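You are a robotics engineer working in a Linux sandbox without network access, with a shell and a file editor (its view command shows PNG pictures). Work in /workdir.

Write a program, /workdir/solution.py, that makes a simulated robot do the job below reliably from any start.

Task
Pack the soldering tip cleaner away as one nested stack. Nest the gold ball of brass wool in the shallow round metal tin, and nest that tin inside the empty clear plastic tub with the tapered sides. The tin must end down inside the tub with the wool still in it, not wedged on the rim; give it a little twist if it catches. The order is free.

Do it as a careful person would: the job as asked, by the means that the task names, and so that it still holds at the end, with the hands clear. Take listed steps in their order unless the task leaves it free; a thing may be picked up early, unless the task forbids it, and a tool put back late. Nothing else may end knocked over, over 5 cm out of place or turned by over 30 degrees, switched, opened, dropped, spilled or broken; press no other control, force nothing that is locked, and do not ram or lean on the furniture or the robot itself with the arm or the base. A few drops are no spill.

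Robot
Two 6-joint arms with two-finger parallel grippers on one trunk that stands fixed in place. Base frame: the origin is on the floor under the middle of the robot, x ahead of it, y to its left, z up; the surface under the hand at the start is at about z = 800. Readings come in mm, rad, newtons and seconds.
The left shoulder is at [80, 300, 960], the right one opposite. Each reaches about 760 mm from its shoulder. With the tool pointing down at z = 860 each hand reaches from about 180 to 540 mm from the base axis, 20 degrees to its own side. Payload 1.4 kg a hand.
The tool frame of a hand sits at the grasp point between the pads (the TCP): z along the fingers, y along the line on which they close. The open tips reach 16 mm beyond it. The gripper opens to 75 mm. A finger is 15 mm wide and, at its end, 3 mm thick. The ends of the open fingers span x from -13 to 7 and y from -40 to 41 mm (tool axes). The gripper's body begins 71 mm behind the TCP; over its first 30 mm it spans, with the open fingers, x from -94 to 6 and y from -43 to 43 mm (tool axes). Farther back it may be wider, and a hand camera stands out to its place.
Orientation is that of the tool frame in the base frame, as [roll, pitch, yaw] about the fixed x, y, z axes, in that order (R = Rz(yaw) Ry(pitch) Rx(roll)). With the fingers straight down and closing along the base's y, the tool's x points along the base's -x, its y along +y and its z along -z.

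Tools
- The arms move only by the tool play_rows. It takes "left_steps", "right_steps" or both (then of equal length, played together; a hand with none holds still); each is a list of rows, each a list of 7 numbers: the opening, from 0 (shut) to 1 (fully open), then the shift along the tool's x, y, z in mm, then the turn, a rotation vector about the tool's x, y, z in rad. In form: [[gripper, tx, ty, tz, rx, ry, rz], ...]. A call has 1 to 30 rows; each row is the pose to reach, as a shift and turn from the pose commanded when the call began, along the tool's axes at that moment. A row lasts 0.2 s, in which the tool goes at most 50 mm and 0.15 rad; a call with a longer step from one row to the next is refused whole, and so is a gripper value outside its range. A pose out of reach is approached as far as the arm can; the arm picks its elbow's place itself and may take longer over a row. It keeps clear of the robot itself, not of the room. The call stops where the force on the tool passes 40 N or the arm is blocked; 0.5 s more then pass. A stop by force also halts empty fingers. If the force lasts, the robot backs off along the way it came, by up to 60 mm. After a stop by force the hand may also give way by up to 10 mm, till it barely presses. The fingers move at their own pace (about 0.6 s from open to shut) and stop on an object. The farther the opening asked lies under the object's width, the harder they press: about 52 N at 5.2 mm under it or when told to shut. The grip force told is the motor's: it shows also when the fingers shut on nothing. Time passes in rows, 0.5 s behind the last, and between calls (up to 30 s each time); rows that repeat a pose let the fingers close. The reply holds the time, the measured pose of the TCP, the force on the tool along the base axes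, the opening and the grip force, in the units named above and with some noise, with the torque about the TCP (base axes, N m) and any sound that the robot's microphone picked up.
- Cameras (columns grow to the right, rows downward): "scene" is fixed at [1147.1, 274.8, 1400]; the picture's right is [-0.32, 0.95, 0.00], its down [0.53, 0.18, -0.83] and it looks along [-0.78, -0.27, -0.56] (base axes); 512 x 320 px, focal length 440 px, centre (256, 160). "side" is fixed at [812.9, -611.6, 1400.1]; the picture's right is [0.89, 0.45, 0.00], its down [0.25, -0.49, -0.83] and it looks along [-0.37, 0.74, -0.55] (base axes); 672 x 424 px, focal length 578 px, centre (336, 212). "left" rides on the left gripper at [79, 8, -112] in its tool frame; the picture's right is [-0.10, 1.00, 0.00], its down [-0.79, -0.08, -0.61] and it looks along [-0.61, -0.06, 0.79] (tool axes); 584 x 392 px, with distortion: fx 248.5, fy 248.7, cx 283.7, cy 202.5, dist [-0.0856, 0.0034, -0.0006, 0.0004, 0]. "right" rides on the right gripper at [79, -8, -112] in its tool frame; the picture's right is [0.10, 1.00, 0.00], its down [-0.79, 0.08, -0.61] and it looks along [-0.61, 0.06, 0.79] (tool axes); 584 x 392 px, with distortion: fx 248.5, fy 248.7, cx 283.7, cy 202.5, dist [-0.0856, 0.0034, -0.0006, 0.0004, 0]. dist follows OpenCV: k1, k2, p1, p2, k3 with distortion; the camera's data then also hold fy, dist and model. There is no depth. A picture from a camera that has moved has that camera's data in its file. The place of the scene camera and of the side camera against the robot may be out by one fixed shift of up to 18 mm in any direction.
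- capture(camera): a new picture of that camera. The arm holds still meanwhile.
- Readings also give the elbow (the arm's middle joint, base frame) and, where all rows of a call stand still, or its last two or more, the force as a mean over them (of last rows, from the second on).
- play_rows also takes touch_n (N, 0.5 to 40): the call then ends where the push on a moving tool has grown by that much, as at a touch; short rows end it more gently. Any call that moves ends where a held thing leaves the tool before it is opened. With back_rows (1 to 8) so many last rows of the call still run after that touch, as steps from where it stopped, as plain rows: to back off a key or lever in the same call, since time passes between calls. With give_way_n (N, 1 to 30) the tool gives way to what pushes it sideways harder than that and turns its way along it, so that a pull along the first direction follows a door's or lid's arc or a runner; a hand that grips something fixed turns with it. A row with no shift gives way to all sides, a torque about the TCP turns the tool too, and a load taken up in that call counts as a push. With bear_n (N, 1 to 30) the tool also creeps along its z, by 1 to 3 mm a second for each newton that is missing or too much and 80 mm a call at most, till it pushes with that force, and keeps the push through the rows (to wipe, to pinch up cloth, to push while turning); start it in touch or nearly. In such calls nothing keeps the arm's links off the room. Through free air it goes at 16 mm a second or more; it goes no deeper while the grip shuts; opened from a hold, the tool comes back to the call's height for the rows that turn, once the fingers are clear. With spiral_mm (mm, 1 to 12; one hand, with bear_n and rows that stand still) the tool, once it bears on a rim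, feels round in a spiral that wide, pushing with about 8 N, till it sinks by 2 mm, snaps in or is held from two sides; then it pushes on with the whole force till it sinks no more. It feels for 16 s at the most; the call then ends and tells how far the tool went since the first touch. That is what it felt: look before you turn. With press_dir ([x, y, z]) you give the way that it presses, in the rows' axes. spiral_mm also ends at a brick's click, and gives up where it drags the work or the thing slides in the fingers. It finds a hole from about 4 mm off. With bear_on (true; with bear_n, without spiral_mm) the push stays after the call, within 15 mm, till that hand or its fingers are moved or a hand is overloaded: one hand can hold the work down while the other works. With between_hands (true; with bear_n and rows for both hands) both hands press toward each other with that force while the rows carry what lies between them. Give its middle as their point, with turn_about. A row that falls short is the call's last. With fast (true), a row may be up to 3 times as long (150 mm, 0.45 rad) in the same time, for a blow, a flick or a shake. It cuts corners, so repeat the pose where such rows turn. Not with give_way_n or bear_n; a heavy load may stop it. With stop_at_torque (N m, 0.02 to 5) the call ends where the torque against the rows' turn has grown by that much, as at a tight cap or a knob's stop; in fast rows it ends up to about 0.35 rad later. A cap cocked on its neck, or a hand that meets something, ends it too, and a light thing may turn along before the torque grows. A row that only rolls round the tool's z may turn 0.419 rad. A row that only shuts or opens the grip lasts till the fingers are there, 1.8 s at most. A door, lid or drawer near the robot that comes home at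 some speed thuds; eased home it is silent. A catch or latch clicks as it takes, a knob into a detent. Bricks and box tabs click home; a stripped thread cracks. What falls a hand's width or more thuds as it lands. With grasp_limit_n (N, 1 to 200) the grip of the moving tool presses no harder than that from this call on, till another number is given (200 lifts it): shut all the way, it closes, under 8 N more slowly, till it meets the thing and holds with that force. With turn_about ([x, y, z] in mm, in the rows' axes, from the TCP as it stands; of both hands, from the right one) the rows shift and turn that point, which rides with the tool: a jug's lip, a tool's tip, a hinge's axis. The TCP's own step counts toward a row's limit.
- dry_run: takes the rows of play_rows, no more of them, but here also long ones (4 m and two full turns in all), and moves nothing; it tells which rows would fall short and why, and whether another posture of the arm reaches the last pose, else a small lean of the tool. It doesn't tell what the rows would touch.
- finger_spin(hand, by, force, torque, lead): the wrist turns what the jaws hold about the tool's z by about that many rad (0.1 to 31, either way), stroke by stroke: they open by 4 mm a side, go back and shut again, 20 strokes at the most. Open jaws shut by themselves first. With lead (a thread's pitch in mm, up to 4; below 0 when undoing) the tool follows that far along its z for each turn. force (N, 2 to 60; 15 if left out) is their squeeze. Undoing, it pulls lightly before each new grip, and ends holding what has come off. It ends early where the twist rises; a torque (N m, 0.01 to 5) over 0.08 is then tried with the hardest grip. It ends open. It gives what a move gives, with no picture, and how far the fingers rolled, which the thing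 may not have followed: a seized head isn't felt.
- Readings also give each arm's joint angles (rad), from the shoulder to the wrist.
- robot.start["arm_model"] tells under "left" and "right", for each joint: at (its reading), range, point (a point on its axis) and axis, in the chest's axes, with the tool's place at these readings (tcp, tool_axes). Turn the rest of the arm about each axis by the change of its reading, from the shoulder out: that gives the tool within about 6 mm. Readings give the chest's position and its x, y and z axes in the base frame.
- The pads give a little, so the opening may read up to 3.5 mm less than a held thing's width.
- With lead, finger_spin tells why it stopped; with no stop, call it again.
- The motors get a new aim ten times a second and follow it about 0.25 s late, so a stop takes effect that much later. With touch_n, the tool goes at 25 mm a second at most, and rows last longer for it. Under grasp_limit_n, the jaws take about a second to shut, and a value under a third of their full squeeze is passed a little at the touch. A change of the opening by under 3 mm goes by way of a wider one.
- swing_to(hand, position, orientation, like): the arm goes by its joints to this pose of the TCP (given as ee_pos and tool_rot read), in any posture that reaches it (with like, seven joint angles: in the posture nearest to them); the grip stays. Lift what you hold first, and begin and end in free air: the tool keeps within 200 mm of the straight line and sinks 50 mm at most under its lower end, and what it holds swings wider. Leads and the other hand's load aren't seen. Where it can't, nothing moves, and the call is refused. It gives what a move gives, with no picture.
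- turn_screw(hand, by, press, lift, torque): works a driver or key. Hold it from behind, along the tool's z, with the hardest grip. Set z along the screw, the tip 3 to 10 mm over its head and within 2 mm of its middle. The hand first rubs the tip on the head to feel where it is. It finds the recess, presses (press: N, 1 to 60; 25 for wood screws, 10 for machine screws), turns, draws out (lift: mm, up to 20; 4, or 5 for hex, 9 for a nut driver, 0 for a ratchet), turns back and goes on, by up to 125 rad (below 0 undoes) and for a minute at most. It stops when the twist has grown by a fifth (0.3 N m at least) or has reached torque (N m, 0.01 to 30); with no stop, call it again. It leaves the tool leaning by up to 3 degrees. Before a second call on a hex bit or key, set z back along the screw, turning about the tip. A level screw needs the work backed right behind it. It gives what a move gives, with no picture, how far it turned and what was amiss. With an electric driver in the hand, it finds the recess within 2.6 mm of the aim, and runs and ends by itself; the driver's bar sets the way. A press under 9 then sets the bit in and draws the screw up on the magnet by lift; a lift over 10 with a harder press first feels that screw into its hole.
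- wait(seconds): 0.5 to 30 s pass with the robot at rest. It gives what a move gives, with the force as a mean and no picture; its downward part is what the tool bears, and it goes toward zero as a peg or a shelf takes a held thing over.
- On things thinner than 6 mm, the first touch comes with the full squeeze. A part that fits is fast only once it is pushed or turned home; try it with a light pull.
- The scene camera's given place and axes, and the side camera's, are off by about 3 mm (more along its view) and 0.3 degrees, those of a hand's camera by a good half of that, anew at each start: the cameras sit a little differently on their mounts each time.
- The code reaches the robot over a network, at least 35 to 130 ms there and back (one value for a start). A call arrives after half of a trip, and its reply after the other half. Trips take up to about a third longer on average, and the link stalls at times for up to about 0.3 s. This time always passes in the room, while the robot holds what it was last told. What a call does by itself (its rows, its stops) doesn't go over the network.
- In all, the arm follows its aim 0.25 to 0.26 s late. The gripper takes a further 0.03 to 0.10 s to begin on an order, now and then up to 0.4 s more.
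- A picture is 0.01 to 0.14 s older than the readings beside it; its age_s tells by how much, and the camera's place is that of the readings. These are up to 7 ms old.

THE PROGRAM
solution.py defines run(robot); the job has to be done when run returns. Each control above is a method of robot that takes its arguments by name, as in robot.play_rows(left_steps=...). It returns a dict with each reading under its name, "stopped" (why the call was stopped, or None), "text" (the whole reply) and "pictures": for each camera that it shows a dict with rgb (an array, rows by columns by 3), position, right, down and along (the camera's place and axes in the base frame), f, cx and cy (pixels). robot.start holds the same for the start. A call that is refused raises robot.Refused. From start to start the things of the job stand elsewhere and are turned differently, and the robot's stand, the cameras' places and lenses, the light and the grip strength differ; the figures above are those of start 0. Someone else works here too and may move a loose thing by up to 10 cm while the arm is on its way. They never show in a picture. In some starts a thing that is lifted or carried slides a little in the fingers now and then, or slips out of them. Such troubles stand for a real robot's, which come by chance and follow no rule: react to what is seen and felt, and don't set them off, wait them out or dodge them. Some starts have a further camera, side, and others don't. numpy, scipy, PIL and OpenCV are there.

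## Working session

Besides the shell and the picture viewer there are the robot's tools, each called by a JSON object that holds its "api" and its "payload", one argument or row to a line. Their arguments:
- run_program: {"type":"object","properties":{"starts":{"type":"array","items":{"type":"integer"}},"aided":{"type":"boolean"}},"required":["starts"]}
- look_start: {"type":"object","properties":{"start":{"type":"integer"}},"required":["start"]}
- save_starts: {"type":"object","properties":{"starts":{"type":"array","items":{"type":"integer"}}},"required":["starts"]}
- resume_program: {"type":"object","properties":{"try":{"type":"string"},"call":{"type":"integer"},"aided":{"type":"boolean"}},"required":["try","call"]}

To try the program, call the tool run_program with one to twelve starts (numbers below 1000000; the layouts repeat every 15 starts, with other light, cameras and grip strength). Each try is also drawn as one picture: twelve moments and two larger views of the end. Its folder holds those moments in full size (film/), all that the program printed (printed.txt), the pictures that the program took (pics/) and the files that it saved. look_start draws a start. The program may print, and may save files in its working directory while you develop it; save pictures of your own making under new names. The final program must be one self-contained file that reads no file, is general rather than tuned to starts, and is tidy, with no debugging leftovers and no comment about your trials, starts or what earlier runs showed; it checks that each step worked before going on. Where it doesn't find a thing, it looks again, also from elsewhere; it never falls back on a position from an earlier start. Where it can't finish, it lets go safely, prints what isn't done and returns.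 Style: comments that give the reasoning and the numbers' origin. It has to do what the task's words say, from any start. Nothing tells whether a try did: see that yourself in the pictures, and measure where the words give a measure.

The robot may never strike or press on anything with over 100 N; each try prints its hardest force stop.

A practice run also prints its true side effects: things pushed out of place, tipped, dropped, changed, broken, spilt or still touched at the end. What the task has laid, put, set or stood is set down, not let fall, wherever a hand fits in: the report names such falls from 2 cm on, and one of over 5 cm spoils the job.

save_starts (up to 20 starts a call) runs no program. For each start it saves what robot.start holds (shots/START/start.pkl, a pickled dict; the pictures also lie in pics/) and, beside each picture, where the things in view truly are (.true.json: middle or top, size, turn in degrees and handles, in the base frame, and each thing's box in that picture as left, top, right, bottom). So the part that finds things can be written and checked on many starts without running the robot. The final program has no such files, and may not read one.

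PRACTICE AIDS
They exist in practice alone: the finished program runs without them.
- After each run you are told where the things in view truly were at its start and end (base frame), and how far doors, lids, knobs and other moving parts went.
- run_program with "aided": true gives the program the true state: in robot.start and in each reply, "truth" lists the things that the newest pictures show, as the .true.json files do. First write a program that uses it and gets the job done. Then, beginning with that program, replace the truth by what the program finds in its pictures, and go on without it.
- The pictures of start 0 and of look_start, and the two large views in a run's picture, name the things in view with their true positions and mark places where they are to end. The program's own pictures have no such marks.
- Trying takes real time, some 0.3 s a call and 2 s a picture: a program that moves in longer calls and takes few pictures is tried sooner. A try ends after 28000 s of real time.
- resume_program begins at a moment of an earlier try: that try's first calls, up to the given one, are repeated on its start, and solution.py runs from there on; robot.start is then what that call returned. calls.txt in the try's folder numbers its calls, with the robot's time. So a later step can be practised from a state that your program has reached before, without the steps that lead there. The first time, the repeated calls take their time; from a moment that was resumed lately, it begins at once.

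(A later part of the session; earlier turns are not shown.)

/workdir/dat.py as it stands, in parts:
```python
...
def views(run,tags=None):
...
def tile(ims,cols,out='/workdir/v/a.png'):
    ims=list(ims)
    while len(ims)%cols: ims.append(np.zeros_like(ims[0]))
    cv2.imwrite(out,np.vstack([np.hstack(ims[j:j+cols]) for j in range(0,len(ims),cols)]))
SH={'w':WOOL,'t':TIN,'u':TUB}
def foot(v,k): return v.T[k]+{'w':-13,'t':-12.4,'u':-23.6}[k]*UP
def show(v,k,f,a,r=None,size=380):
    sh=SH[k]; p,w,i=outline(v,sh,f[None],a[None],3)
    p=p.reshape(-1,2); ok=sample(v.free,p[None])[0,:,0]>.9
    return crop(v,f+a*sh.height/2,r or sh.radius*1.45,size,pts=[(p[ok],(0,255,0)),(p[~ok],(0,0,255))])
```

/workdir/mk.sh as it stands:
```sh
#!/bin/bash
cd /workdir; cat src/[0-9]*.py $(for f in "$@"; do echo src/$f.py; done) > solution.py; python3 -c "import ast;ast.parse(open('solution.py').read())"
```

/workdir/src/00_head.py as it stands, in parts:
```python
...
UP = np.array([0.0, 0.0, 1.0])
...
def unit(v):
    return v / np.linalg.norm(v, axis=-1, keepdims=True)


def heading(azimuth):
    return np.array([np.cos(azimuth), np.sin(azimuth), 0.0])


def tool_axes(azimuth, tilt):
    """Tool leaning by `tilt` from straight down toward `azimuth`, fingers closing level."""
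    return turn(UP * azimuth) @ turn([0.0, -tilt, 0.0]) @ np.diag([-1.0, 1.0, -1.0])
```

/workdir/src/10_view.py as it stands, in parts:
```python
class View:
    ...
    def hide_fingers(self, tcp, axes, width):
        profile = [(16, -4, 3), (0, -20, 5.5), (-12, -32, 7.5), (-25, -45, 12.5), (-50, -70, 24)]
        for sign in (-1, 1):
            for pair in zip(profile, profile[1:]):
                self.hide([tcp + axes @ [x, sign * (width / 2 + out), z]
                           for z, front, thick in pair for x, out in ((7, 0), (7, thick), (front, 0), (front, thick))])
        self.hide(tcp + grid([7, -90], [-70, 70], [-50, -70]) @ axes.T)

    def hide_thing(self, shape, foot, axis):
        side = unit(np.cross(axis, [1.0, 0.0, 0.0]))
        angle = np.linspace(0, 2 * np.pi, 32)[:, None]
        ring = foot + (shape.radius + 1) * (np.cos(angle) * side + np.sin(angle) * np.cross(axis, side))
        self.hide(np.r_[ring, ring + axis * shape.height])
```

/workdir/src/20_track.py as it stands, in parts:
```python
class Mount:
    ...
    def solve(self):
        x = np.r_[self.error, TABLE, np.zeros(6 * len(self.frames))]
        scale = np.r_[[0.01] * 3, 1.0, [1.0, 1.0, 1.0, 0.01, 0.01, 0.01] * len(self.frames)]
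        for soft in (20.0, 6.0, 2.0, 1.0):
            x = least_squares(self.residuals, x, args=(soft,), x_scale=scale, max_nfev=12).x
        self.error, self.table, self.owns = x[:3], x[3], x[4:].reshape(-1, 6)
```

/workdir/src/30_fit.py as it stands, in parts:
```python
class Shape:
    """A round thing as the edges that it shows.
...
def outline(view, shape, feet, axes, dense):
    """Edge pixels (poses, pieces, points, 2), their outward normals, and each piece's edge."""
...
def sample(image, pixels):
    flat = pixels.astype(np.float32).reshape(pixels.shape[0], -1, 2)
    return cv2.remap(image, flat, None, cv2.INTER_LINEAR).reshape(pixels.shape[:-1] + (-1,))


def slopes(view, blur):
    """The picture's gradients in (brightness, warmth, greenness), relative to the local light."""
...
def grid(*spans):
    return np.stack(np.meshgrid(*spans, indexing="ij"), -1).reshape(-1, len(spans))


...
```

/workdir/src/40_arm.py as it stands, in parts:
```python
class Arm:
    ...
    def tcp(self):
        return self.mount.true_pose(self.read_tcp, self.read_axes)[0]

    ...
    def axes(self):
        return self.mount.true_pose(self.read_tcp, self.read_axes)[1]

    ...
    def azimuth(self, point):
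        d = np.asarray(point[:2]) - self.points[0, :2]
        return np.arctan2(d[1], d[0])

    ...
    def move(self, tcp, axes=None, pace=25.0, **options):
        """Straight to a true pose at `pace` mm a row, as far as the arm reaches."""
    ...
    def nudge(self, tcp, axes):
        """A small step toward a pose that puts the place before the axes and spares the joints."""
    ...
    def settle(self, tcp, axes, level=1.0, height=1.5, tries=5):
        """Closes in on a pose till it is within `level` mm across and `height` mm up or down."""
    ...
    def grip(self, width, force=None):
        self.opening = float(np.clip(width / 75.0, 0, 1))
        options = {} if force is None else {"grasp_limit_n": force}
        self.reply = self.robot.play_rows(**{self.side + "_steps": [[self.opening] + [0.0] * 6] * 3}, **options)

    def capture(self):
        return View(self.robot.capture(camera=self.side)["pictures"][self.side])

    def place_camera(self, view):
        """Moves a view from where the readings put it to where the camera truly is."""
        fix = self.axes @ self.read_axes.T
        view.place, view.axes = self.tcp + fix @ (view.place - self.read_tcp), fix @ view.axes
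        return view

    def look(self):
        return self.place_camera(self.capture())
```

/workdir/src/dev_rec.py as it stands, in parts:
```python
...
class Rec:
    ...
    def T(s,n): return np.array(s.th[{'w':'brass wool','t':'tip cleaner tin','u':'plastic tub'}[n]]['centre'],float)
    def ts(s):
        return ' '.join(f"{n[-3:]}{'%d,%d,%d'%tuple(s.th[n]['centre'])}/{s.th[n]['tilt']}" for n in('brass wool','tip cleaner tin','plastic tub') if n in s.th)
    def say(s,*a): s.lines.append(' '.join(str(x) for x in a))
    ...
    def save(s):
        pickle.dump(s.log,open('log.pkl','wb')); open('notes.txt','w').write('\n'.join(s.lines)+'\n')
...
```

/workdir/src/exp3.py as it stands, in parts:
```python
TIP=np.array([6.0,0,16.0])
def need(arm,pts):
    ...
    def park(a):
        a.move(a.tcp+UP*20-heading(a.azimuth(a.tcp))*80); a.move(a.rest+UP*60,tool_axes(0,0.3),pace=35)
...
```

View /workdir/v/a.png

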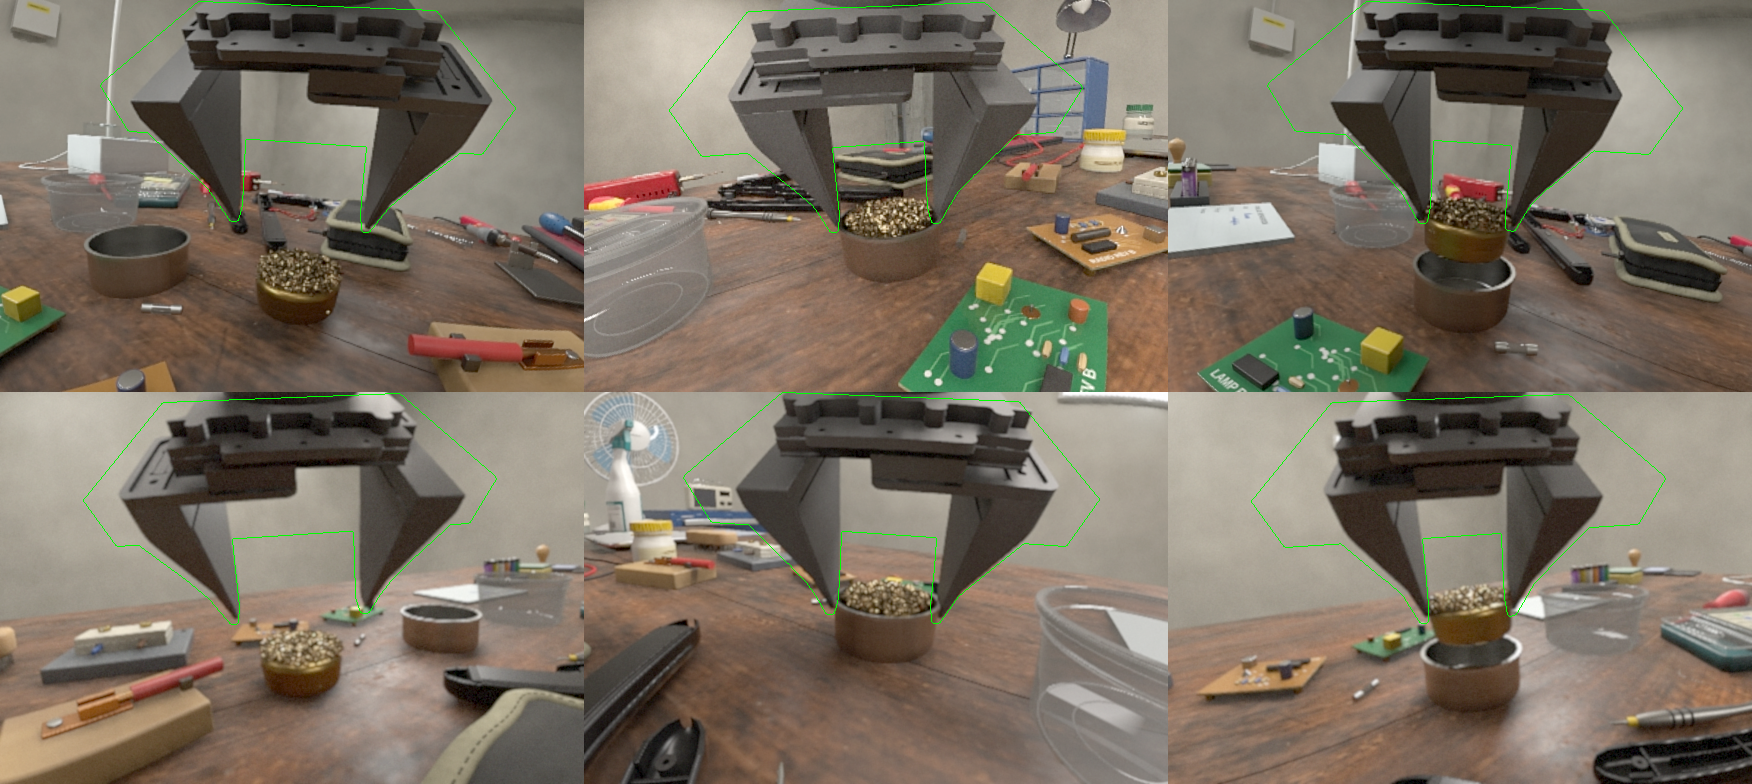

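```bash
cd /workdir && python3 - <<'EOF'
s=open('src/10_view.py').read()
s=s.replace("grid([7, -90], [-70, 70], [-50, -70])","grid([7, -90], [-70, 70], [-68, -80])")
open('src/10_view.py','w').write(s)
s=open('src/40_arm.py').read()
s=s.replace("        return view\n\n    def look","        view.hide_fingers(self.tcp, self.axes, self.width)\n        return view\n\n    def look")
open('src/40_arm.py','w').write(s)
e=open('src/exp3.py').read()
i=e.index("    def job")
e=e[:i]+'''    SH={'w':WOOL,'t':TIN,'u':TUB}
    def foot(k): return R.T(k)+{'w':-13,'t':-12.4,'u':-23.6}[k]*UP
    def job(src,dst,h_tip,h_rim):
        def pts(): return [R.T(src)*[1,1,0]+UP*(800+h_tip+40),R.T(dst)*[1,1,0]+UP*(800+h_tip+h_rim+12)]
        a=min(arms,key=lambda a:need(a,pts())); bias=np.zeros(3)
        def see(v,k,reach=12):
            f,ax,w=fit(v,SH[k],foot(k)+bias,reach=reach); R.say('   ',R.tag,k,(f-foot(k)).round(1),np.degrees(ax[:2]).round(1),round(w,2)); return f,ax,w
        s=R.T(dst); az=a.azimuth(s)
        a.move(np.r_[s[:2],940]-heading(az)*80,tool_axes(az,0.7),pace=35); R.tag=f'{src} dst'; see(a.look(),dst,18)
        s=R.T(src); az=a.azimuth(s)
        a.move(np.r_[s[:2],940]-heading(az)*80,tool_axes(az,0.7),pace=35); R.tag=f'{src} far'; f,_,w=see(a.look(),src,18)
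        if w>0.25: bias=f-foot(src)
        for back,up in ((10,60),(10,60),(0,30),(0,0),(0,0)):
            s=foot(src)+bias; t=need(a,pts()); az=a.azimuth(s); A=tool_axes(az,t)
            g=s+UP*h_tip-A@TIP-heading(az)*back+UP*up
            ok=a.settle(g,A,2 if up else 1,3 if up else 1.5); R.tag=f'{src} pick {up}'; f,_,w=see(a.look(),src)
            if w>0.25: bias=f-foot(src)
        R.say(src,a.side,'tilt',np.degrees(t),ok,'tip-foot',(a.tcp+a.axes@TIP-f).round(1),R.ts())
        a.grip(0,25); R.tag=f'{src} grip'; f,ax,w=see(a.look(),src)
        R.say('grip',a.width,R.ts(),'in tool',(a.axes.T@(f-a.tcp)).round(1))
        a.move(a.tcp+UP*(h_rim+10),A,pace=12); R.tag=f'{src} lift'; f,ax,w=see(a.look(),src); R.say('lift',a.width,R.ts(),(a.axes.T@(f-a.tcp)).round(1))
        if a.width<20: return False
        d=foot(dst)+bias; hold=a.axes.T@(f-a.tcp),a.axes.T@ax
        def both():
            v=a.look(); f,ax,w=fit(v,SH[src],a.tcp+a.axes@hold[0],a.axes@hold[1],reach=4); v.hide_thing(SH[src],f,ax); d,_,w2=see(v,dst)
            R.say('   held',(a.axes.T@(f-a.tcp)).round(1),np.degrees(ax[:2]).round(1),round(w,2),'rel err',(d-f-foot(dst)+foot(src)).round(1),a.width,R.ts()); return f,d
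        for k,side in enumerate((60,0,0)):
            A=tool_axes(a.azimuth(d),t); v=(d-f)*[1,1,0]
            a.settle(d-unit(v)*side+UP*(h_rim+8)-A@hold[0],A); R.tag=f'{src} carry {k}'; f,d=both()
            if a.width<20: return False
        hold=a.axes.T@(f-a.tcp),hold[1]
        for i in range(14 if dst=='u' else 8):
            p=a.tcp; e=(d-p-a.axes@hold[0])*[1,1,0]
            a.nudge(p+np.clip(e,-2,2)-UP*4.5,A); R.say('down',(a.tcp-p).round(1),a.reply[a.side+'_force'],R.ts())
            if i%3==2: R.tag=f'{src} down {i}'; both()
            if i>2 and p[2]-a.tcp[2]<1.0: break
        R.tag=f'{src} low'; both(); R.capture(camera='scene')
        a.grip(a.width+5); R.say('open',a.width,R.ts()); R.tag=f'{src} open'; a.look()
        a.move(a.tcp+UP*30-heading(a.azimuth(a.tcp))*5,A,pace=8); R.say('up',R.ts()); R.tag=f'{src} up'; a.look()
        a.grip(75); a.move(a.tcp+UP*40-heading(a.azimuth(a.tcp))*30,A); R.tag=f'{src} check'; a.look()
        a.move(a.tcp+UP*30-heading(a.azimuth(a.tcp))*30,tool_axes(a.azimuth(a.tcp),0.6)); R.tag=f'{src} check2'; a.look()
        park(a); R.capture(camera='scene'); return True
    job('w','t',12,25) and job('t','u',14,47)
    print(R.ts())
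  finally: R.save()
'''
open('src/exp4.py','w').write(e)
EOF
./mk.sh dev_rec exp4
```

```text
(no output)
```

{"api": "run_program", "payload": {
  "starts": [1,3,6],
  "aided": true
}}

```text
start 1: the program ran to its end; ended at 110 s after 99 calls; force stops 0; side effects: brass wool tipped; picture: runs/011_start1/film.png
truly, at the start (base frame, mm): brass wool middle [650.0, -60.0, 813.0], turned -90.0 degrees; tip cleaner tin middle [612.0, 38.0, 812.0], turned 103.0 degrees; plastic tub middle [642.0, 173.0, 824.0], turned -137.0 degrees; cleaning brush middle [515.0, -330.0, 817.0], turned -78.0 degrees; rechargeable battery middle [508.0, 376.0, 828.0], turned -15.0 degrees; repair form pad middle [529.0, 276.0, 803.0], turned -97.0 degrees; rechargeable battery middle [510.0, 398.0, 828.0], turned -38.0 degrees; rechargeable battery middle [511.0, 419.0, 828.0], turned -61.0 degrees; terminal block middle [525.0, -190.0, 813.0], turned -97.0 degrees; slotted terminal screw middle [527.0, -174.0, 828.0], turned to 0.0 degrees (shut 0.0, open 340.0); battery rack middle [512.0, 430.0, 808.0], turned -94.0 degrees; rechargeable battery middle [513.0, 441.0, 828.0], turned -84.0 degrees; rechargeable battery middle [514.0, 462.0, 828.0], turned -107.0 degrees; lid middle [610.0, -300.0, 847.0], turned -120.0 degrees; flux jar middle [610.0, -300.0, 825.0], turned -120.0 degrees; rechargeable battery middle [516.0, 484.0, 828.0], turned -130.0 degrees
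truly, at the end (base frame, mm): brass wool middle [559.0, 71.0, 825.0], turned 124.0 degrees; tip cleaner tin middle [606.0, 70.0, 812.0], turned 116.0 degrees; plastic tub middle [642.0, 173.0, 824.0], turned -137.0 degrees; lamp driver board middle [524.0, 39.0, 809.0], turned -71.0 degrees; sooted glass fuse middle [596.0, -8.0, 803.0], turned -55.0 degrees; cleaning brush middle [515.0, -330.0, 817.0], turned -78.0 degrees; small nut middle [613.0, 204.0, 801.0], turned -80.0 degrees; precision screwdriver middle [744.0, 109.0, 805.0], turned -134.0 degrees; cross-head terminal screw middle [523.0, -206.0, 828.0], turned to 0.0 degrees (shut 0.0, open 340.0); radio board middle [535.0, -65.0, 809.0], turned -114.0 degrees; pouch zip middle [742.0, -37.0, 817.0], slid to 0.0 (shut 0.0, open 110.0); stripped wire middle [531.0, -207.0, 817.0], turned -7.0 degrees; hair straightener middle [787.0, 61.0, 808.0], turned -142.0 degrees; slotted terminal screw middle [527.0, -174.0, 828.0], turned to 0.0 degrees (shut 0.0, open 340.0); terminal block middle [525.0, -190.0, 813.0], turned -97.0 degrees; stripped wire middle [535.0, -175.0, 817.0], turned -7.0 degrees
truly, parts that move: slotted terminal screw turns from 0 (shut) to 340 (open) degrees: 0 at the start, 0 to 0 on the way, 0 at the end; cross-head terminal screw turns from 0 (shut) to 340 (open) degrees: 0 at the start, 0 to 0 on the way, 0 at the end; pouch zip slides from 0 (shut) to 110 (open) mm: 0 at the start, 0 to 0 on the way, 0 at the end; tool pouch lid turns from 0 (shut) to 160 (open) degrees: -0 at the start, -0 to -0 on the way, -0 at the end; bit case latch turns from 0 (shut) to 75 (open) degrees: 0 at the start, 0 to 0 on the way, 0 at the end; bit case lid turns from 0 (shut) to 150 (open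) degrees: -0 at the start, -0 to -0 on the way, -0 at the end
ool559,71,825/128 tin606,70,812/0 tub642,173,824/0

start 3: the program ran to its end; ended at 129 s after 112 calls; force stops 0; side effects: none; picture: runs/011_start3/film.png
truly, at the start (base frame, mm): brass wool middle [626.0, 77.0, 813.0], turned -163.0 degrees; tip cleaner tin middle [620.0, -50.0, 812.0], turned 90.0 degrees; plastic tub middle [608.0, -173.0, 824.0], turned 43.0 degrees; orange-ringed screwdriver bit middle [418.0, -328.0, 815.0], turned 46.0 degrees; yellow-ringed screwdriver bit middle [424.0, -334.0, 815.0], turned 46.0 degrees; green-ringed screwdriver bit middle [444.0, -289.0, 815.0], turned 46.0 degrees; black-ringed screwdriver bit middle [430.0, -340.0, 815.0], turned 46.0 degrees; cross-head screwdriver middle [400.0, -233.0, 813.0], turned 45.0 degrees; fuse box lid middle [353.0, 368.0, 840.0], turned to -0.0 degrees (shut 0.0, open 110.0); sticky note middle [467.0, -280.0, 824.0], turned 46.0 degrees; white-ringed screwdriver bit middle [468.0, -312.0, 815.0], turned 46.0 degrees; fuse box middle [353.0, 368.0, 827.0], turned 0.0 degrees; bit case lid middle [468.0, -272.0, 821.0], turned to -0.0 degrees (shut 0.0, open 150.0); bit case middle [466.0, -271.0, 810.0], turned 46.0 degrees; wire offcut middle [361.0, -359.0, 800.0], turned 90.0 degrees; pump plunger middle [328.0, 252.0, 807.0], slid to -0.0 (shut 0.0, open 18.0)
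truly, at the end (base frame, mm): brass wool middle [649.0, -39.0, 817.0], turned 174.0 degrees; tip cleaner tin middle [650.0, -38.0, 812.0], turned 84.0 degrees; plastic tub middle [608.0, -173.0, 824.0], turned 43.0 degrees; sooted glass fuse middle [654.0, 8.0, 803.0], turned 125.0 degrees; fuse box lid middle [353.0, 368.0, 840.0], turned to -0.0 degrees (shut 0.0, open 110.0); lamp driver board middle [725.0, -40.0, 809.0], turned 109.0 degrees; fuse box middle [353.0, 368.0, 827.0], turned 0.0 degrees; precision screwdriver middle [506.0, -109.0, 805.0], turned 46.0 degrees; pouch zip middle [508.0, 37.0, 817.0], slid to 0.0 (shut 0.0, open 110.0); ratchet screwdriver middle [336.0, 329.0, 828.0], turned 9.0 degrees; multimeter dial middle [378.0, 438.0, 861.0], turned to 0.0 degrees (shut 0.0, open 180.0); hair straightener middle [463.0, -61.0, 808.0], turned 38.0 degrees; pump plunger middle [328.0, 252.0, 807.0], slid to -0.0 (shut 0.0, open 18.0); soldering iron middle [380.0, 216.0, 817.0], turned 10.0 degrees; soldering iron rest middle [464.0, 236.0, 817.0], turned 7.0 degrees; small nut middle [637.0, -204.0, 801.0], turned 100.0 degrees
truly, parts that move: fuse box lid turns from 0 (shut) to 110 (open) degrees: -0 at the start, -0 to -0 on the way, -0 at the end; bit case lid turns from 0 (shut) to 150 (open) degrees: -0 at the start, -0 to -0 on the way, -0 at the end; pump plunger slides from 0 (shut) to 18 (open) mm: -0 at the start, -0 to -0 on the way, -0 at the end; bit case latch turns from 0 (shut) to 75 (open) degrees: 0 at the start, 0 to 0 on the way, 0 at the end; soldering gun trigger slides from 0 (shut) to 6 (open) mm: -0 at the start, -0 to -0 on the way, -0 at the end; tool pouch lid turns from 0 (shut) to 160 (open) degrees: -0 at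 the start, -0 to -0 on the way, -0 at the end; multimeter dial turns from 0 (shut) to 180 (open) degrees: 0 at the start, 0 to 0 on the way, 0 at the end; soldering iron switch slides from 0 (shut) to 6 (open) mm: -0 at the start, -0 to -0 on the way, -0 at the end
ool649,-39,817/0 tin650,-38,812/0 tub608,-173,824/0

start 6: the program ran to its end; ended at 159 s after 136 calls; force stops 0; side effects: none; picture: runs/011_start6/film.png
truly, at the start (base frame, mm): brass wool middle [663.0, -119.0, 813.0], turned 1.0 degrees; tip cleaner tin middle [670.0, 5.0, 812.0], turned 94.0 degrees; plastic tub middle [692.0, 123.0, 824.0], turned -137.0 degrees; rechargeable battery middle [558.0, 326.0, 828.0], turned -15.0 degrees; rechargeable battery middle [560.0, 348.0, 828.0], turned -38.0 degrees; rechargeable battery middle [561.0, 369.0, 828.0], turned -61.0 degrees; cross-head terminal screw middle [573.0, -256.0, 828.0], turned to 0.0 degrees (shut 0.0, open 340.0); cleaning brush middle [565.0, -380.0, 817.0], turned -78.0 degrees; rechargeable battery middle [563.0, 391.0, 828.0], turned -84.0 degrees; battery rack middle [562.0, 380.0, 808.0], turned -94.0 degrees; terminal block middle [575.0, -240.0, 813.0], turned -97.0 degrees; slotted terminal screw middle [577.0, -224.0, 828.0], turned to 0.0 degrees (shut 0.0, open 340.0); rechargeable battery middle [564.0, 412.0, 828.0], turned -107.0 degrees; repair form pad middle [579.0, 226.0, 803.0], turned -97.0 degrees; lid middle [660.0, -350.0, 847.0], turned -120.0 degrees; flux jar middle [660.0, -350.0, 825.0], turned -120.0 degrees
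truly, at the end (base frame, mm): brass wool middle [709.0, 122.0, 821.0], turned 30.0 degrees; tip cleaner tin middle [710.0, 122.0, 816.0], turned 119.0 degrees; plastic tub middle [706.0, 120.0, 824.0], turned -111.0 degrees; rechargeable battery middle [558.0, 326.0, 828.0], turned -15.0 degrees; rechargeable battery middle [560.0, 348.0, 828.0], turned -38.0 degrees; rechargeable battery middle [561.0, 369.0, 828.0], turned -61.0 degrees; cross-head terminal screw middle [573.0, -256.0, 828.0], turned to 0.0 degrees (shut 0.0, open 340.0); rechargeable battery middle [563.0, 391.0, 828.0], turned -84.0 degrees; cleaning brush middle [565.0, -380.0, 817.0], turned -78.0 degrees; battery rack middle [562.0, 380.0, 808.0], turned -94.0 degrees; slotted terminal screw middle [577.0, -224.0, 828.0], turned to 0.0 degrees (shut 0.0, open 340.0); rechargeable battery middle [564.0, 412.0, 828.0], turned -107.0 degrees; terminal block middle [575.0, -240.0, 813.0], turned -97.0 degrees; repair form pad middle [579.0, 226.0, 803.0], turned -97.0 degrees; rechargeable battery middle [566.0, 434.0, 828.0], turned -130.0 degrees; lid middle [660.0, -350.0, 847.0], turned -120.0 degrees
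truly, parts that move: cross-head terminal screw turns from 0 (shut) to 340 (open) degrees: 0 at the start, 0 to 0 on the way, 0 at the end; slotted terminal screw turns from 0 (shut) to 340 (open) degrees: 0 at the start, 0 to 0 on the way, 0 at the end; pouch zip slides from 0 (shut) to 110 (open) mm: 0 at the start, 0 to 0 on the way, 0 at the end; tool pouch lid turns from 0 (shut) to 160 (open) degrees: -0 at the start, -0 to -0 on the way, -0 at the end; bit case latch turns from 0 (shut) to 75 (open) degrees: 0 at the start, 0 to 0 on the way, 0 at the end; bit case lid turns from 0 (shut) to 150 (open) degrees: -0 at the start, -0 to -0 on the way, -0 at the end
ool709,122,821/0 tin710,122,816/0 tub706,120,824/0
```

```bash
cd /workdir && for s in 1 6; do echo == $s; cut -c1-150 runs/011_start$s/notes.txt | sed 's/tub.*//' ; done; echo; tail -22 runs/011_start3/notes.txt | cut -c1-150
```

```text
== 1
mount left [-0.   0.8 -0.5] 796.6 [58, 54, 83, 53, 42, 134]
mount right [-0.7  0.9 -1.1] 799.6 [105, 69, 165, 69, 64, 132]
    w dst t [-13.4  -8.2  -0. ] [2.2 0.3] 0.64
    w far w [-5.4 -4.1 -7.1] [-0.3 -0.2] 0.37
    w pick 60 w [-0.4 -2.6 -6.6] [ 0.1 -1.4] 0.38
    w pick 60 w [ 0.1 -2.8 -5.8] [-0.2 -1. ] 0.39
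    w pick 30 w [ 1.4 -2.7 -5.3] [-0.7 -1. ] 0.36
    w pick 0 w [ 1.7 -2.  -4.5] [-0.3 -2.1] 0.4
    w pick 0 w [ 1.7 -1.4 -4.7] [-0.3 -1.7] 0.39
w right tilt 42.0 True tip-foot [ 0.2 -1.  11.4] ool650,-60,813/0 tin612,38,812/0 
    w grip w [ 2.4 -1.4 -4.7] [-0.1 -1.1] 0.4
grip 50.0 ool650,-61,813/0 tin612,38,812/0 
    w lift w [ 4.3 -1.2 -5.3] [ 1.2 -0.7] 0.49
lift 50.0 ool647,-62,839/1 tin612,38,812/0 
    w carry 0 t [-7.9 -8.9  1. ] [2.4 0. ] 0.44
   held [12.2  0.2 26.1] [ 0.5 -2.2] 0.42 rel err [-8.9 -9.4  6.4] 50.0 ool632,-20,847/0 tin612,38,812/0 
    w carry 1 t [-7.3 -6.2 -0.5] [1.6 0. ] 0.49
   held [10.7  0.5 29.6] [-0.1 -1.2] 0.38 rel err [-12.3  -8.2   6. ] 50.0 ool601,29,853/0 tin612,38,812/0 
    w carry 2 t [-7.6 -5.5 -0.9] [1.7 0.1] 0.5
   held [11.  -0.  28.5] [-0.8 -0.3] 0.36 rel err [-11.3  -6.6   5.6] 50.0 ool603,32,852/1 tin612,38,812/0 
down [-0.7  0.  -2.9] [-0.9, -0.9, 1.4] ool602,32,849/0 tin612,38,812/0 
down [ -3.9  -1.5 -10.2] [1.0, 0.9, 0.9] ool599,30,838/1 tin612,38,812/0 
down [ 2.   1.2 -0.5] [-4.7, -4.2, 2.2] ool600,31,838/0 tin612,38,812/0 
    w down 2 t [-5.9 -4.3 -2.7] [ 0.1 -0.7] 0.37
   held [12.3 -0.4 24.9] [-1.  -0.8] 0.36 rel err [-6.9 -3.9  1.7] 50.0 ool600,31,838/0 tin612,38,812/0 
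down [ 2.6  1.3 -0.2] [-1.9, -2.1, 3.5] ool603,33,838/1 tin612,38,812/0 
    w low t [-5.1 -4.6 -3.3] [-0.3  0.3] 0.34
   held [16.1 -2.4 15.5] [-1.1  0.9] 0.5 rel err [ 0.8  2.8 -3.2] 50.0 ool603,33,838/1 tin612,38,812/0 
open 55.1 ool612,38,830/54 tin612,38,812/0 
up ool612,38,830/54 tin612,38,812/0 
    t dst u [-16.2   2.7  -5.2] [2.7 0.1] 0.36
    t far t [-11.9   7.6  -4.6] [ 1.4 -0.6] 0.38
    t pick 60 t [-7.9  7.9 -0.6] [ 1.5 -0.6] 0.39
    t pick 60 t [-7.6  7.5 -0.1] [ 1.3 -0.4] 0.4
    t pick 30 t [-6.5  6.  -0.1] [ 1.5 -0.5] 0.38
    t pick 0 t [-5.5  3.7 -1.8] [ 2.3 -0.3] 0.38
    t pick 0 t [-5.5  3.3 -2. ] [1. 0.] 0.36
t left tilt 35.0 True tip-foot [ 0.9  1.  15.7] ool612,38,830/54 tin612,38,812/0 
    t grip t [-6.3  3.7 -2.9] [1.1 0.1] 0.32
grip 57.1 ool614,36,830/53 tin614,36,813/0 
    t lift t [ 1.3  3.  -5. ] [1.  0.1] 0.53
lift 52.7 ool546,55,840/87 tin603,70,813/1 
    t carry 0 u [-8.5  2.5  1.7] [ 2.2 -0.5] 0.38
   held [58.  25.3 68.2] [ 1.1 -0.5] 0.14 rel err [-18.  -41.5 -40.9] 0.0 ool559,71,825/128 tin606,70,812/0 
== 6
mount left [-0.4  4.2 -1.5] 795.1 [68, 61, 113, 72, 45, 133]
mount right [-1.2  3.1  1.8] 796.8 [116, 63, 177, 66, 77, 140]
    w dst t [-15.   -3.2   4.2] [ 1.5 -0.6] 0.68
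    w far w [-4.  -0.9 -3.8] [-0.1 -0.3] 0.42
    w pick 60 w [-0.9  1.1 -3. ] [-0.2 -0.9] 0.42
    w pick 60 w [-1.4  2.1 -3.7] [-0.7 -1.2] 0.42
    w pick 30 w [-1.7  2.6 -2.4] [-1.3 -1.1] 0.41
    w pick 0 w [-0.7  2.1 -2.5] [ 0.1 -1.3] 0.46
    w pick 0 w [-0.9  2.3 -2.3] [-0.4 -1.7] 0.46
w right tilt 50.0 True tip-foot [-0.5  0.6 11.7] ool663,-119,813/0 tin670,5,812/0 
    w grip w [ 0.4  2.8 -2.4] [-1.  -1.7] 0.43
grip 49.0 ool662,-117,813/0 tin670,5,812/0 
    w lift w [ 4.2  5.1 -3.8] [ 1.6 -2.1] 0.5
lift 49.0 ool660,-118,843/1 tin670,5,812/0 
    w carry 0 t [-10.4  -5.9   2.4] [ 0.9 -0.9] 0.42
   held [13.4  1.8 27.6] [ 1.1 -1.8] 0.47 rel err [-11.6  -9.9   6.1] 49.0 ool665,-57,848/0 tin670,5,812/0 
    w carry 1 t [-10.7  -1.2   1.2] [ 1.  -1.1] 0.49
   held [11.8  2.1 31.6] [1.  0.2] 0.39 rel err [-14.6  -8.    5.8] 49.0 ool658,-7,851/0 tin670,5,812/0 
    w carry 2 t [-10.5  -1.1   1.3] [ 0.9 -1. ] 0.51
   held [12.   1.5 30.8] [ 0.9 -0. ] 0.39 rel err [-14.5  -7.5   5.5] 49.0 ool658,-3,851/0 tin670,5,812/0 
down [-2.7 -0.2 -6.9] [2.1, 0.8, 1.1] ool655,-3,844/1 tin670,5,812/0 
down [-0.5  1.2 -5.6] [-2.2, -1.5, 0.9] ool655,-2,838/1 tin670,5,812/0 
down [ 2.3  0.5 -0.9] [-0.2, 0.0, 2.3] ool657,-1,838/0 tin670,5,812/0 
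    w down 2 t [-8.5 -1.1 -0.4] [-0.7 -1.2] 0.46
   held [12.8  1.8 28.4] [ 0.4 -2.2] 0.4 rel err [-10.3  -6.3   3.3] 49.0 ool657,-1,838/0 tin670,5,812/0 
down [ 2.5  1.5 -0.3] [2.1, 0.9, 2.9] ool660,1,838/1 tin670,5,812/0 
    w low t [-9.  -1.4 -0.7] [-0.1 -0.1] 0.48
   held [12.7  1.3 29.2] [ 0.2 -1.5] 0.47 rel err [-11.6  -6.1   3.5] 49.0 ool660,1,838/1 tin670,5,812/0 
open 54.0 ool670,5,829/39 tin670,5,812/0 
up ool670,5,829/39 tin670,5,812/0 
    t dst u [-11.9   3.4   3.4] [1.1 0.8] 0.35
    t far t [-9.   6.1  5.5] [1.5 0. ] 0.4
    t pick 60 t [-4.   6.2  3.9] [0.5 0.3] 0.34
    t pick 60 t [-4.7  5.4  4.2] [1.1 0.1] 0.35
    t pick 30 t [-3.2  3.7  2.7] [1.4 0.9] 0.35
    t pick 0 t [-1.2  3.   3.3] [-0.5  1.1] 0.35
    t pick 0 t [-1.7  3.3  2.5] [0.5 0.8] 0.36
t left tilt 49.0 True tip-foot [ 0.7 -0.3 15.7] ool670,5,829/39 tin670,5,812/0 
    t grip t [-1.6  3.6  1.2] [0.5 0.8] 0.34
grip 59.0 ool670,5,829/40 tin670,5,813/0 
    t lift t [-2.5  4.4  3.6] [0.2 0.6] 0.33
lift 59.0 ool666,7,873/40 tin666,8,856/1 
    t carry 0 u [-4.7  2.5  0.3] [ 0.9 -0.8] 0.2
   held [16.8  0.6 22.8] [-2.5  1. ] 0.32 rel err [ 0.8 -0.8 -1.8] 59.0 ool680,65,886/38 tin681,65,869/2 
    t carry 1 u [-4.4  3.9  2.8] [-0.3  0.8] 0.26
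   held [16.1  0.9 23.5] [-2.   0.7] 0.32 rel err [-0.5 -0.1  0.9] 59.0 ool689,123,882/39 tin689,123,865/1 
    t carry 2 u [-4.4  4.1  2. ] [0.2 0.8] 0.27
   held [16.1  1.1 23.5] [-2.6  1.2] 0.31 rel err [-0.4 -0.9  0.7] 59.0 ool691,122,887/39 tin691,122,870/1 
down [ 2.2 -0.2  0.3] [-4.8, 0.7, 0.0] ool693,122,888/39 tin693,122,871/2 
down [-0.7 -0.6 -2.9] [1.1, -0.1, 0.5] ool692,122,884/39 tin692,122,868/1 
down [-2.2  1.5 -8.7] [0.6, -0.3, 0.9] ool690,122,875/39 tin690,123,859/1 
    t down 2 u [-3.9  5.   1.6] [-0.7  0.6] 0.25
   held [16.3  1.3 23.7] [-1.8  0.5] 0.33 rel err [ 0.1 -0.2  0.8] 59.0 ool690,122,875/39 tin690,123,859/1 
down [-0.3 -0.3 -8.7] [-2.3, 0.8, 0.2] ool690,123,866/39 tin690,123,850/0 
down [ 1.9 -0.3 -8.4] [-8.0, 0.9, 0.1] ool692,123,859/39 tin692,123,842/0 
down [ 1.5 -0.8 -4. ] [-0.8, 0.7, 1.5] ool693,122,855/39 tin693,122,838/1 
    t down 5 u [-4.6  2.4  0.3] [1.3 0.8] 0.26
   held [16.   0.6 23.5] [-1.9  0.9] 0.28 rel err [-0.7 -1.7 -0.7] 59.0 ool693,122,855/39 tin693,122,838/1 
down [-0.8  0.8 -4.4] [2.3, -1.2, 0.9] ool692,123,850/39 tin692,123,833/1 
down [ 2.7 -0.2 -0.2] [7.5, -2.5, 0.6] ool701,123,832/22 tin701,122,816/0 
    t low u [-10.7   6.8   5.1] [ 1.1 -0.1] 0.25
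   held [15.5 -0.2 25.2] [-1.6  1.1] 0.17 rel err [ -2.5   3.4 -12.7] 39.0 ool701,123,832/22 tin701,122,816/0 
open 43.5 ool709,122,821/0 tin710,122,816/0 
up ool709,122,821/0 tin710,122,816/0 

down [-0.7 -0.2 -4.1] [-4.1, 3.0, 0.7] ool612,-44,843/0 tin620,-50,812/0 tub608,-173,824/0
down [-0.1 -0.5 -3.3] [-0.1, 0.3, 1.7] ool612,-44,839/0 tin620,-50,812/0 tub608,-173,824/0
    w down 2 t [2.5 1.6 1.9] [-0.  -0.2] 0.41
   held [16.4 -1.  22. ] [-0.  -0.1] 0.49 rel err [-3.3  2.4  1.8] 49.9 ool612,-44,839/0 tin620,-50,812/0 tub608,-173,824/0
down [ 1.   0.  -1.4] [-7.0, 4.3, 1.5] ool613,-44,838/0 tin620,-50,812/0 tub608,-173,824/0
down [ 1.7  0.  -0.2] [-4.3, 2.9, 2.0] ool615,-45,838/0 tin620,-50,812/0 tub608,-173,824/0
    w low t [2.8 3.1 1.5] [ 0.5 -1.7] 0.4
   held [14.8 -2.7 23.6] [-1.3 -1.7] 0.41 rel err [-4.1  5.7  1.9] 49.9 ool615,-45,838/0 tin620,-50,812/0 tub608,-173,824/0
open 55.0 ool620,-50,831/28 tin620,-50,812/0 tub608,-173,824/0
up ool620,-50,831/28 tin620,-50,812/0 tub608,-173,824/0
    t dst u [-10.   -7.7   3.8] [0.8 0.5] 0.28
    t far t [ -6.3 -10.    6.8] [0.4 0.2] 0.44
    t pick 60 t [ -2.3 -10.2   7.1] [0.5 0.4] 0.5
    t pick 60 t [ -1.6 -10.1   7.6] [ 0.1 -0. ] 0.51
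    t pick 30 t [-1.8 -8.7  7.3] [0.4 0.4] 0.44
    t pick 0 t [-1.9 -7.5  5.1] [0.4 0.4] 0.36
    t pick 0 t [-1.6 -6.4  5.6] [ 0.2 -0.5] 0.39
t right tilt 34.0 True tip-foot [-1.4 -1.2 13. ] ool620,-50,831/28 tin620,-50,812/0 tub608,-173,824/0
    t grip t [-3.4 -8.   5.2] [0.4 0.3] 0.43
grip 0.0 ool649,-39,817/0 tin650,-38,812/0 tub608,-173,824/0 in tool [-9.9 -0.9 46.4]
    t lift t [-4.3 -9.9  6.8] [0.9 0.6] 0.52
lift 0.0 ool649,-39,817/0 tin650,-38,812/0 tub608,-173,824/0 [19.6 -2.2 89.3]
```

```bash
cd /workdir && cat > calib.py <<'EOF'
from dat import *
import copy
def peaks(v,sh,f,a):
    px,n,idx=outline(v,sh,f[None],a[None],6); S=np.arange(-2,2.01,0.1)
    P=px+S[:,None,None,None]*n
    gx,gy=(sample(im,P) for im in slopes(v,0.7)); st=np.mean(gx*n[...,:1]+gy*n[...,1:],2); m=np.linalg.norm(st,axis=-1)
    for k,e in enumerate(sh.edges):
        if e[4] is not None: m[:,idx==k]=np.maximum(0,st[:,idx==k,:2]@e[4])
    k=np.argmax(m*np.exp(-S[:,None]**2/30),0); w=np.sqrt(m.max(0))*(k>0)*(k<len(S)-1)*(sample(v.free,px)[0,...,0].min(1)>.9)
    return px[0],n[0],S[k],w,idx
def calib(make,p0,D,free,iters=8):
    p=np.array(p0,float); poses=[[f,a] for v,f,a in D]
    for it in range(iters):
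        H=np.zeros((len(p),len(p))); g=np.zeros(len(p)); back=[]; allr=[]
        for (v,_,_),(f,a) in zip(D,poses):
            sh=make(p); px,n,s,w,idx=peaks(v,sh,f,a)
            def d(sh,f,a): return np.mean(np.sum((outline(v,sh,f[None],a[None],6)[0][0]-px)*n,-1),1)
            Jp=np.array([d(sh,f+0.1*e,a)/0.1 for e in np.eye(3)]+[d(sh,f,unit(a+0.002*e))/0.002 for e in np.eye(3)[:2]]).T
            Js=np.array([d(make(p+0.02*e),f,a)/0.02 if fr else 0*s for e,fr in zip(np.eye(len(p)),free)]).T
            W=w/(1+(s/0.5)**2)/0.3**2/0.4
            A=Jp.T@(W[:,None]*Jp)+np.diag([.001,.001,.001,1/.02**2,1/.02**2]); b=Jp.T@(W*s)-np.r_[0,0,0,a[:2]/.02**2]; B=Jp.T@(W[:,None]*Js)
            Ai=np.linalg.inv(A); H+=Js.T@(W[:,None]*Js)-B.T@Ai@B; g+=Js.T@(W*s)-B.T@Ai@b; back.append((Ai,b,B)); allr.append(s[w>0])
        dp=np.linalg.solve(H+np.eye(len(p))*4,g); p+=dp
        for q,(Ai,b,B) in zip(poses,back):
            x=Ai@(b-B@dp); q[0]=q[0]+x[:3]; q[1]=unit(q[1]+np.r_[x[3:],0])
        print(np.round(p,2).tolist(),'%.3f'%np.median(np.abs(np.concatenate(allr))))
    return p,poses
def gather(runs,k,tags,cond=lambda v:True):
    D=[]
    for r in runs:
        for v in views(r):
            if v.tag in tags and v.tilt[k]<3 and cond(v):
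                f,a,w=fit(v,SH[k],foot(v,k),reach=15)
                if w>0.25: D.append((v,f,a))
    return D
EOF
python3 - <<'EOF'
from calib import *
runs=glob.glob('runs/01[01]_*')
D=gather(runs,'t',['w dst','w pick 60','w pick 30','w carry 0','t pick 60','t pick 30','t far'],lambda v:v.tilt['w']<5 or v.tag[0]=='w'); print(len(D))
mk=lambda p:Shape('tin',30,25,[("ring",p[0],p[1],p[2],None),("ring",p[3],p[4],p[5],LIGHTER),("near",p[6],p[7],p[8],None),("walls",(p[9],p[10]),(3.,21.),0.,None)])
p,poses=calib(mk,[28.8,23.8,1.2,28.8,23.8,-1.2,27,2,2,29,29],D,[0,0,1,1,1,1,1,1,1,1,1],12)
SH['t']=mk(p); ims=[show(v,'t',*q) for (v,_,_),q in list(zip(D,poses))[::5]][:12]; tile(ims,4)
EOF
```

```text
35
[28.8, 23.8, 0.88, 28.26, 23.87, -1.0, 26.34, 1.24, 1.82, 28.2, 28.68] 0.400
[28.8, 23.8, 0.5, 27.9, 24.01, -0.97, 26.35, 1.14, 1.32, 27.7, 28.28] 0.300
[28.8, 23.8, 0.01, 27.46, 24.25, -0.95, 26.37, 1.39, 0.81, 27.2, 27.79] 0.300
[28.8, 23.8, -0.5, 27.1, 24.48, -1.01, 26.41, 1.7, 0.3, 26.74, 27.33] 0.300
[28.8, 23.8, -0.84, 27.01, 24.62, -1.15, 26.48, 1.9, -0.01, 26.5, 27.07] 0.300
[28.8, 23.8, -1.02, 27.07, 24.7, -1.28, 26.63, 1.93, -0.28, 26.43, 26.94] 0.200
[28.8, 23.8, -1.11, 27.16, 24.75, -1.38, 26.81, 1.89, -0.5, 26.42, 26.9] 0.200
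[28.8, 23.8, -1.14, 27.24, 24.78, -1.44, 26.93, 1.86, -0.6, 26.46, 26.91] 0.200
[28.8, 23.8, -1.12, 27.33, 24.81, -1.45, 27.07, 1.76, -0.69, 26.54, 26.97] 0.200
[28.8, 23.8, -1.11, 27.41, 24.83, -1.49, 27.13, 1.72, -0.71, 26.59, 27.02] 0.200
[28.8, 23.8, -1.07, 27.48, 24.85, -1.48, 27.18, 1.69, -0.68, 26.66, 27.1] 0.200
[28.8, 23.8, -1.04, 27.55, 24.86, -1.48, 27.21, 1.65, -0.64, 26.74, 27.18] 0.200
```

View /workdir/v/a.png

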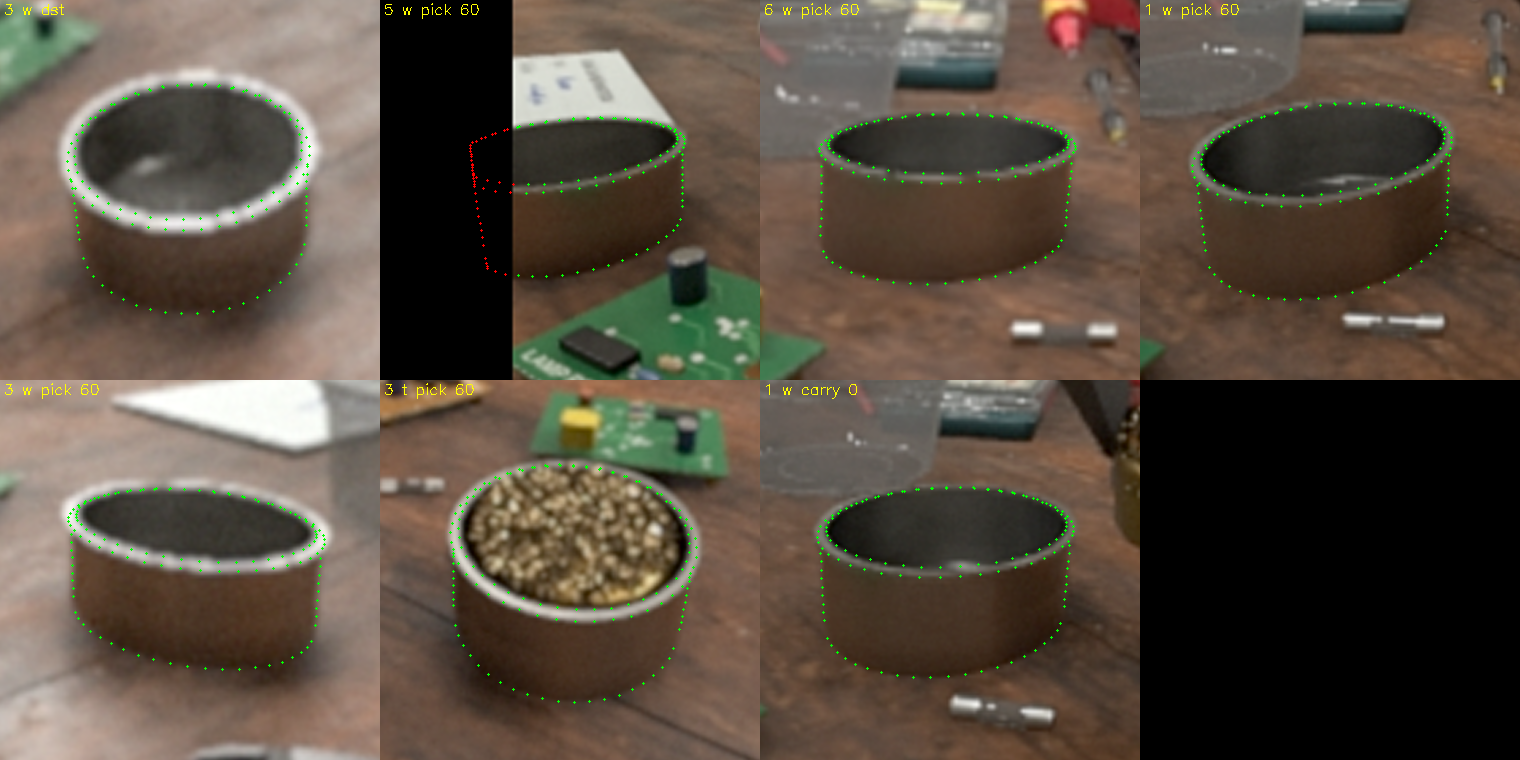

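```bash
cd /workdir && cat >> calib.py <<'EOF'
def scale(D,poses,k):
    rows=[];y=[];keys=sorted({(v.run,v.side) for v,_,_ in D})
    for (v,_,_),(f,a) in zip(D,poses):
        for c in range(3):
            r=np.zeros(1+3*len(keys)); r[0]=(f-v.place)[c]; r[1+3*keys.index((v.run,v.side))+c]=1; rows.append(r); y.append((f-foot(v,k))[c])
    rows=np.array(rows);y=np.array(y); w=np.ones(len(y))
    for _ in range(10):
        x=np.linalg.lstsq(rows*w[:,None],y*w,rcond=None)[0]; r=y-rows@x; w=1/np.sqrt(1+(r/1.5)**2)
    print('too far by %.3f'%x[0],'rms',r.reshape(-1,3).std(0),'bias',x[1:].reshape(-1,3).tolist().__len__(),x[1:].reshape(-1,3).mean(0)); return x[0]
EOF
python3 - <<'EOF'
from calib import *
runs=glob.glob('runs/01[01]_*')
W=np.array([-0.25,1.0])
mk=lambda p:Shape('tin',30,25,[("ring",p[0],p[1],p[2],W),("ring",p[3],p[4],p[5],LIGHTER),("near",p[6],p[7],p[8],None),("walls",(p[9],p[10]),(3.,21.),0.,None)])
p0=[29.5,24,1.5,29.5,24,-1.5,27.5,2,2,29.5,30]; SH['t']=mk(p0)
D=gather(runs,'t',['w dst','w far','w pick 60','w pick 30','w carry 0','t pick 60','t pick 30','t far'],lambda v:v.tilt['w']<5 or v.tag[0]=='w'); print(len(D))
p,poses=calib(mk,p0,D,[1,1,1,0,0,1,1,1,1,1,1],10); scale(D,poses,'t')
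SH['t']=mk(p); ims=[show(v,'t',*q) for (v,_,_),q in list(zip(D,poses))[::4]][:12]; tile(ims,4)
EOF
```

```text
41
[29.55, 24.0, 1.32, 29.5, 24.0, -1.35, 27.17, 0.85, 2.03, 29.22, 29.79] 0.400
[29.53, 24.03, 1.21, 29.5, 24.0, -1.31, 27.32, 0.38, 1.74, 29.04, 29.7] 0.300
[29.57, 24.05, 1.08, 29.5, 24.0, -1.31, 27.49, 0.1, 1.45, 28.94, 29.62] 0.200
[29.65, 24.07, 0.98, 29.5, 24.0, -1.29, 27.66, -0.1, 1.23, 28.89, 29.62] 0.200
[29.74, 24.07, 0.88, 29.5, 24.0, -1.29, 27.79, -0.23, 1.05, 28.86, 29.61] 0.200
[29.81, 24.07, 0.81, 29.5, 24.0, -1.28, 27.9, -0.34, 0.91, 28.86, 29.61] 0.200
[29.9, 24.08, 0.73, 29.5, 24.0, -1.29, 28.02, -0.41, 0.78, 28.85, 29.61] 0.200
[29.99, 24.07, 0.66, 29.5, 24.0, -1.28, 28.08, -0.46, 0.72, 28.86, 29.62] 0.200
[30.05, 24.07, 0.6, 29.5, 24.0, -1.28, 28.14, -0.53, 0.62, 28.85, 29.62] 0.200
[30.13, 24.07, 0.56, 29.5, 24.0, -1.26, 28.2, -0.59, 0.56, 28.88, 29.64] 0.200
too far by -0.005 rms [5.1 1.7 2.9] bias 8 [-1.2 -1.6 -1.6]
```

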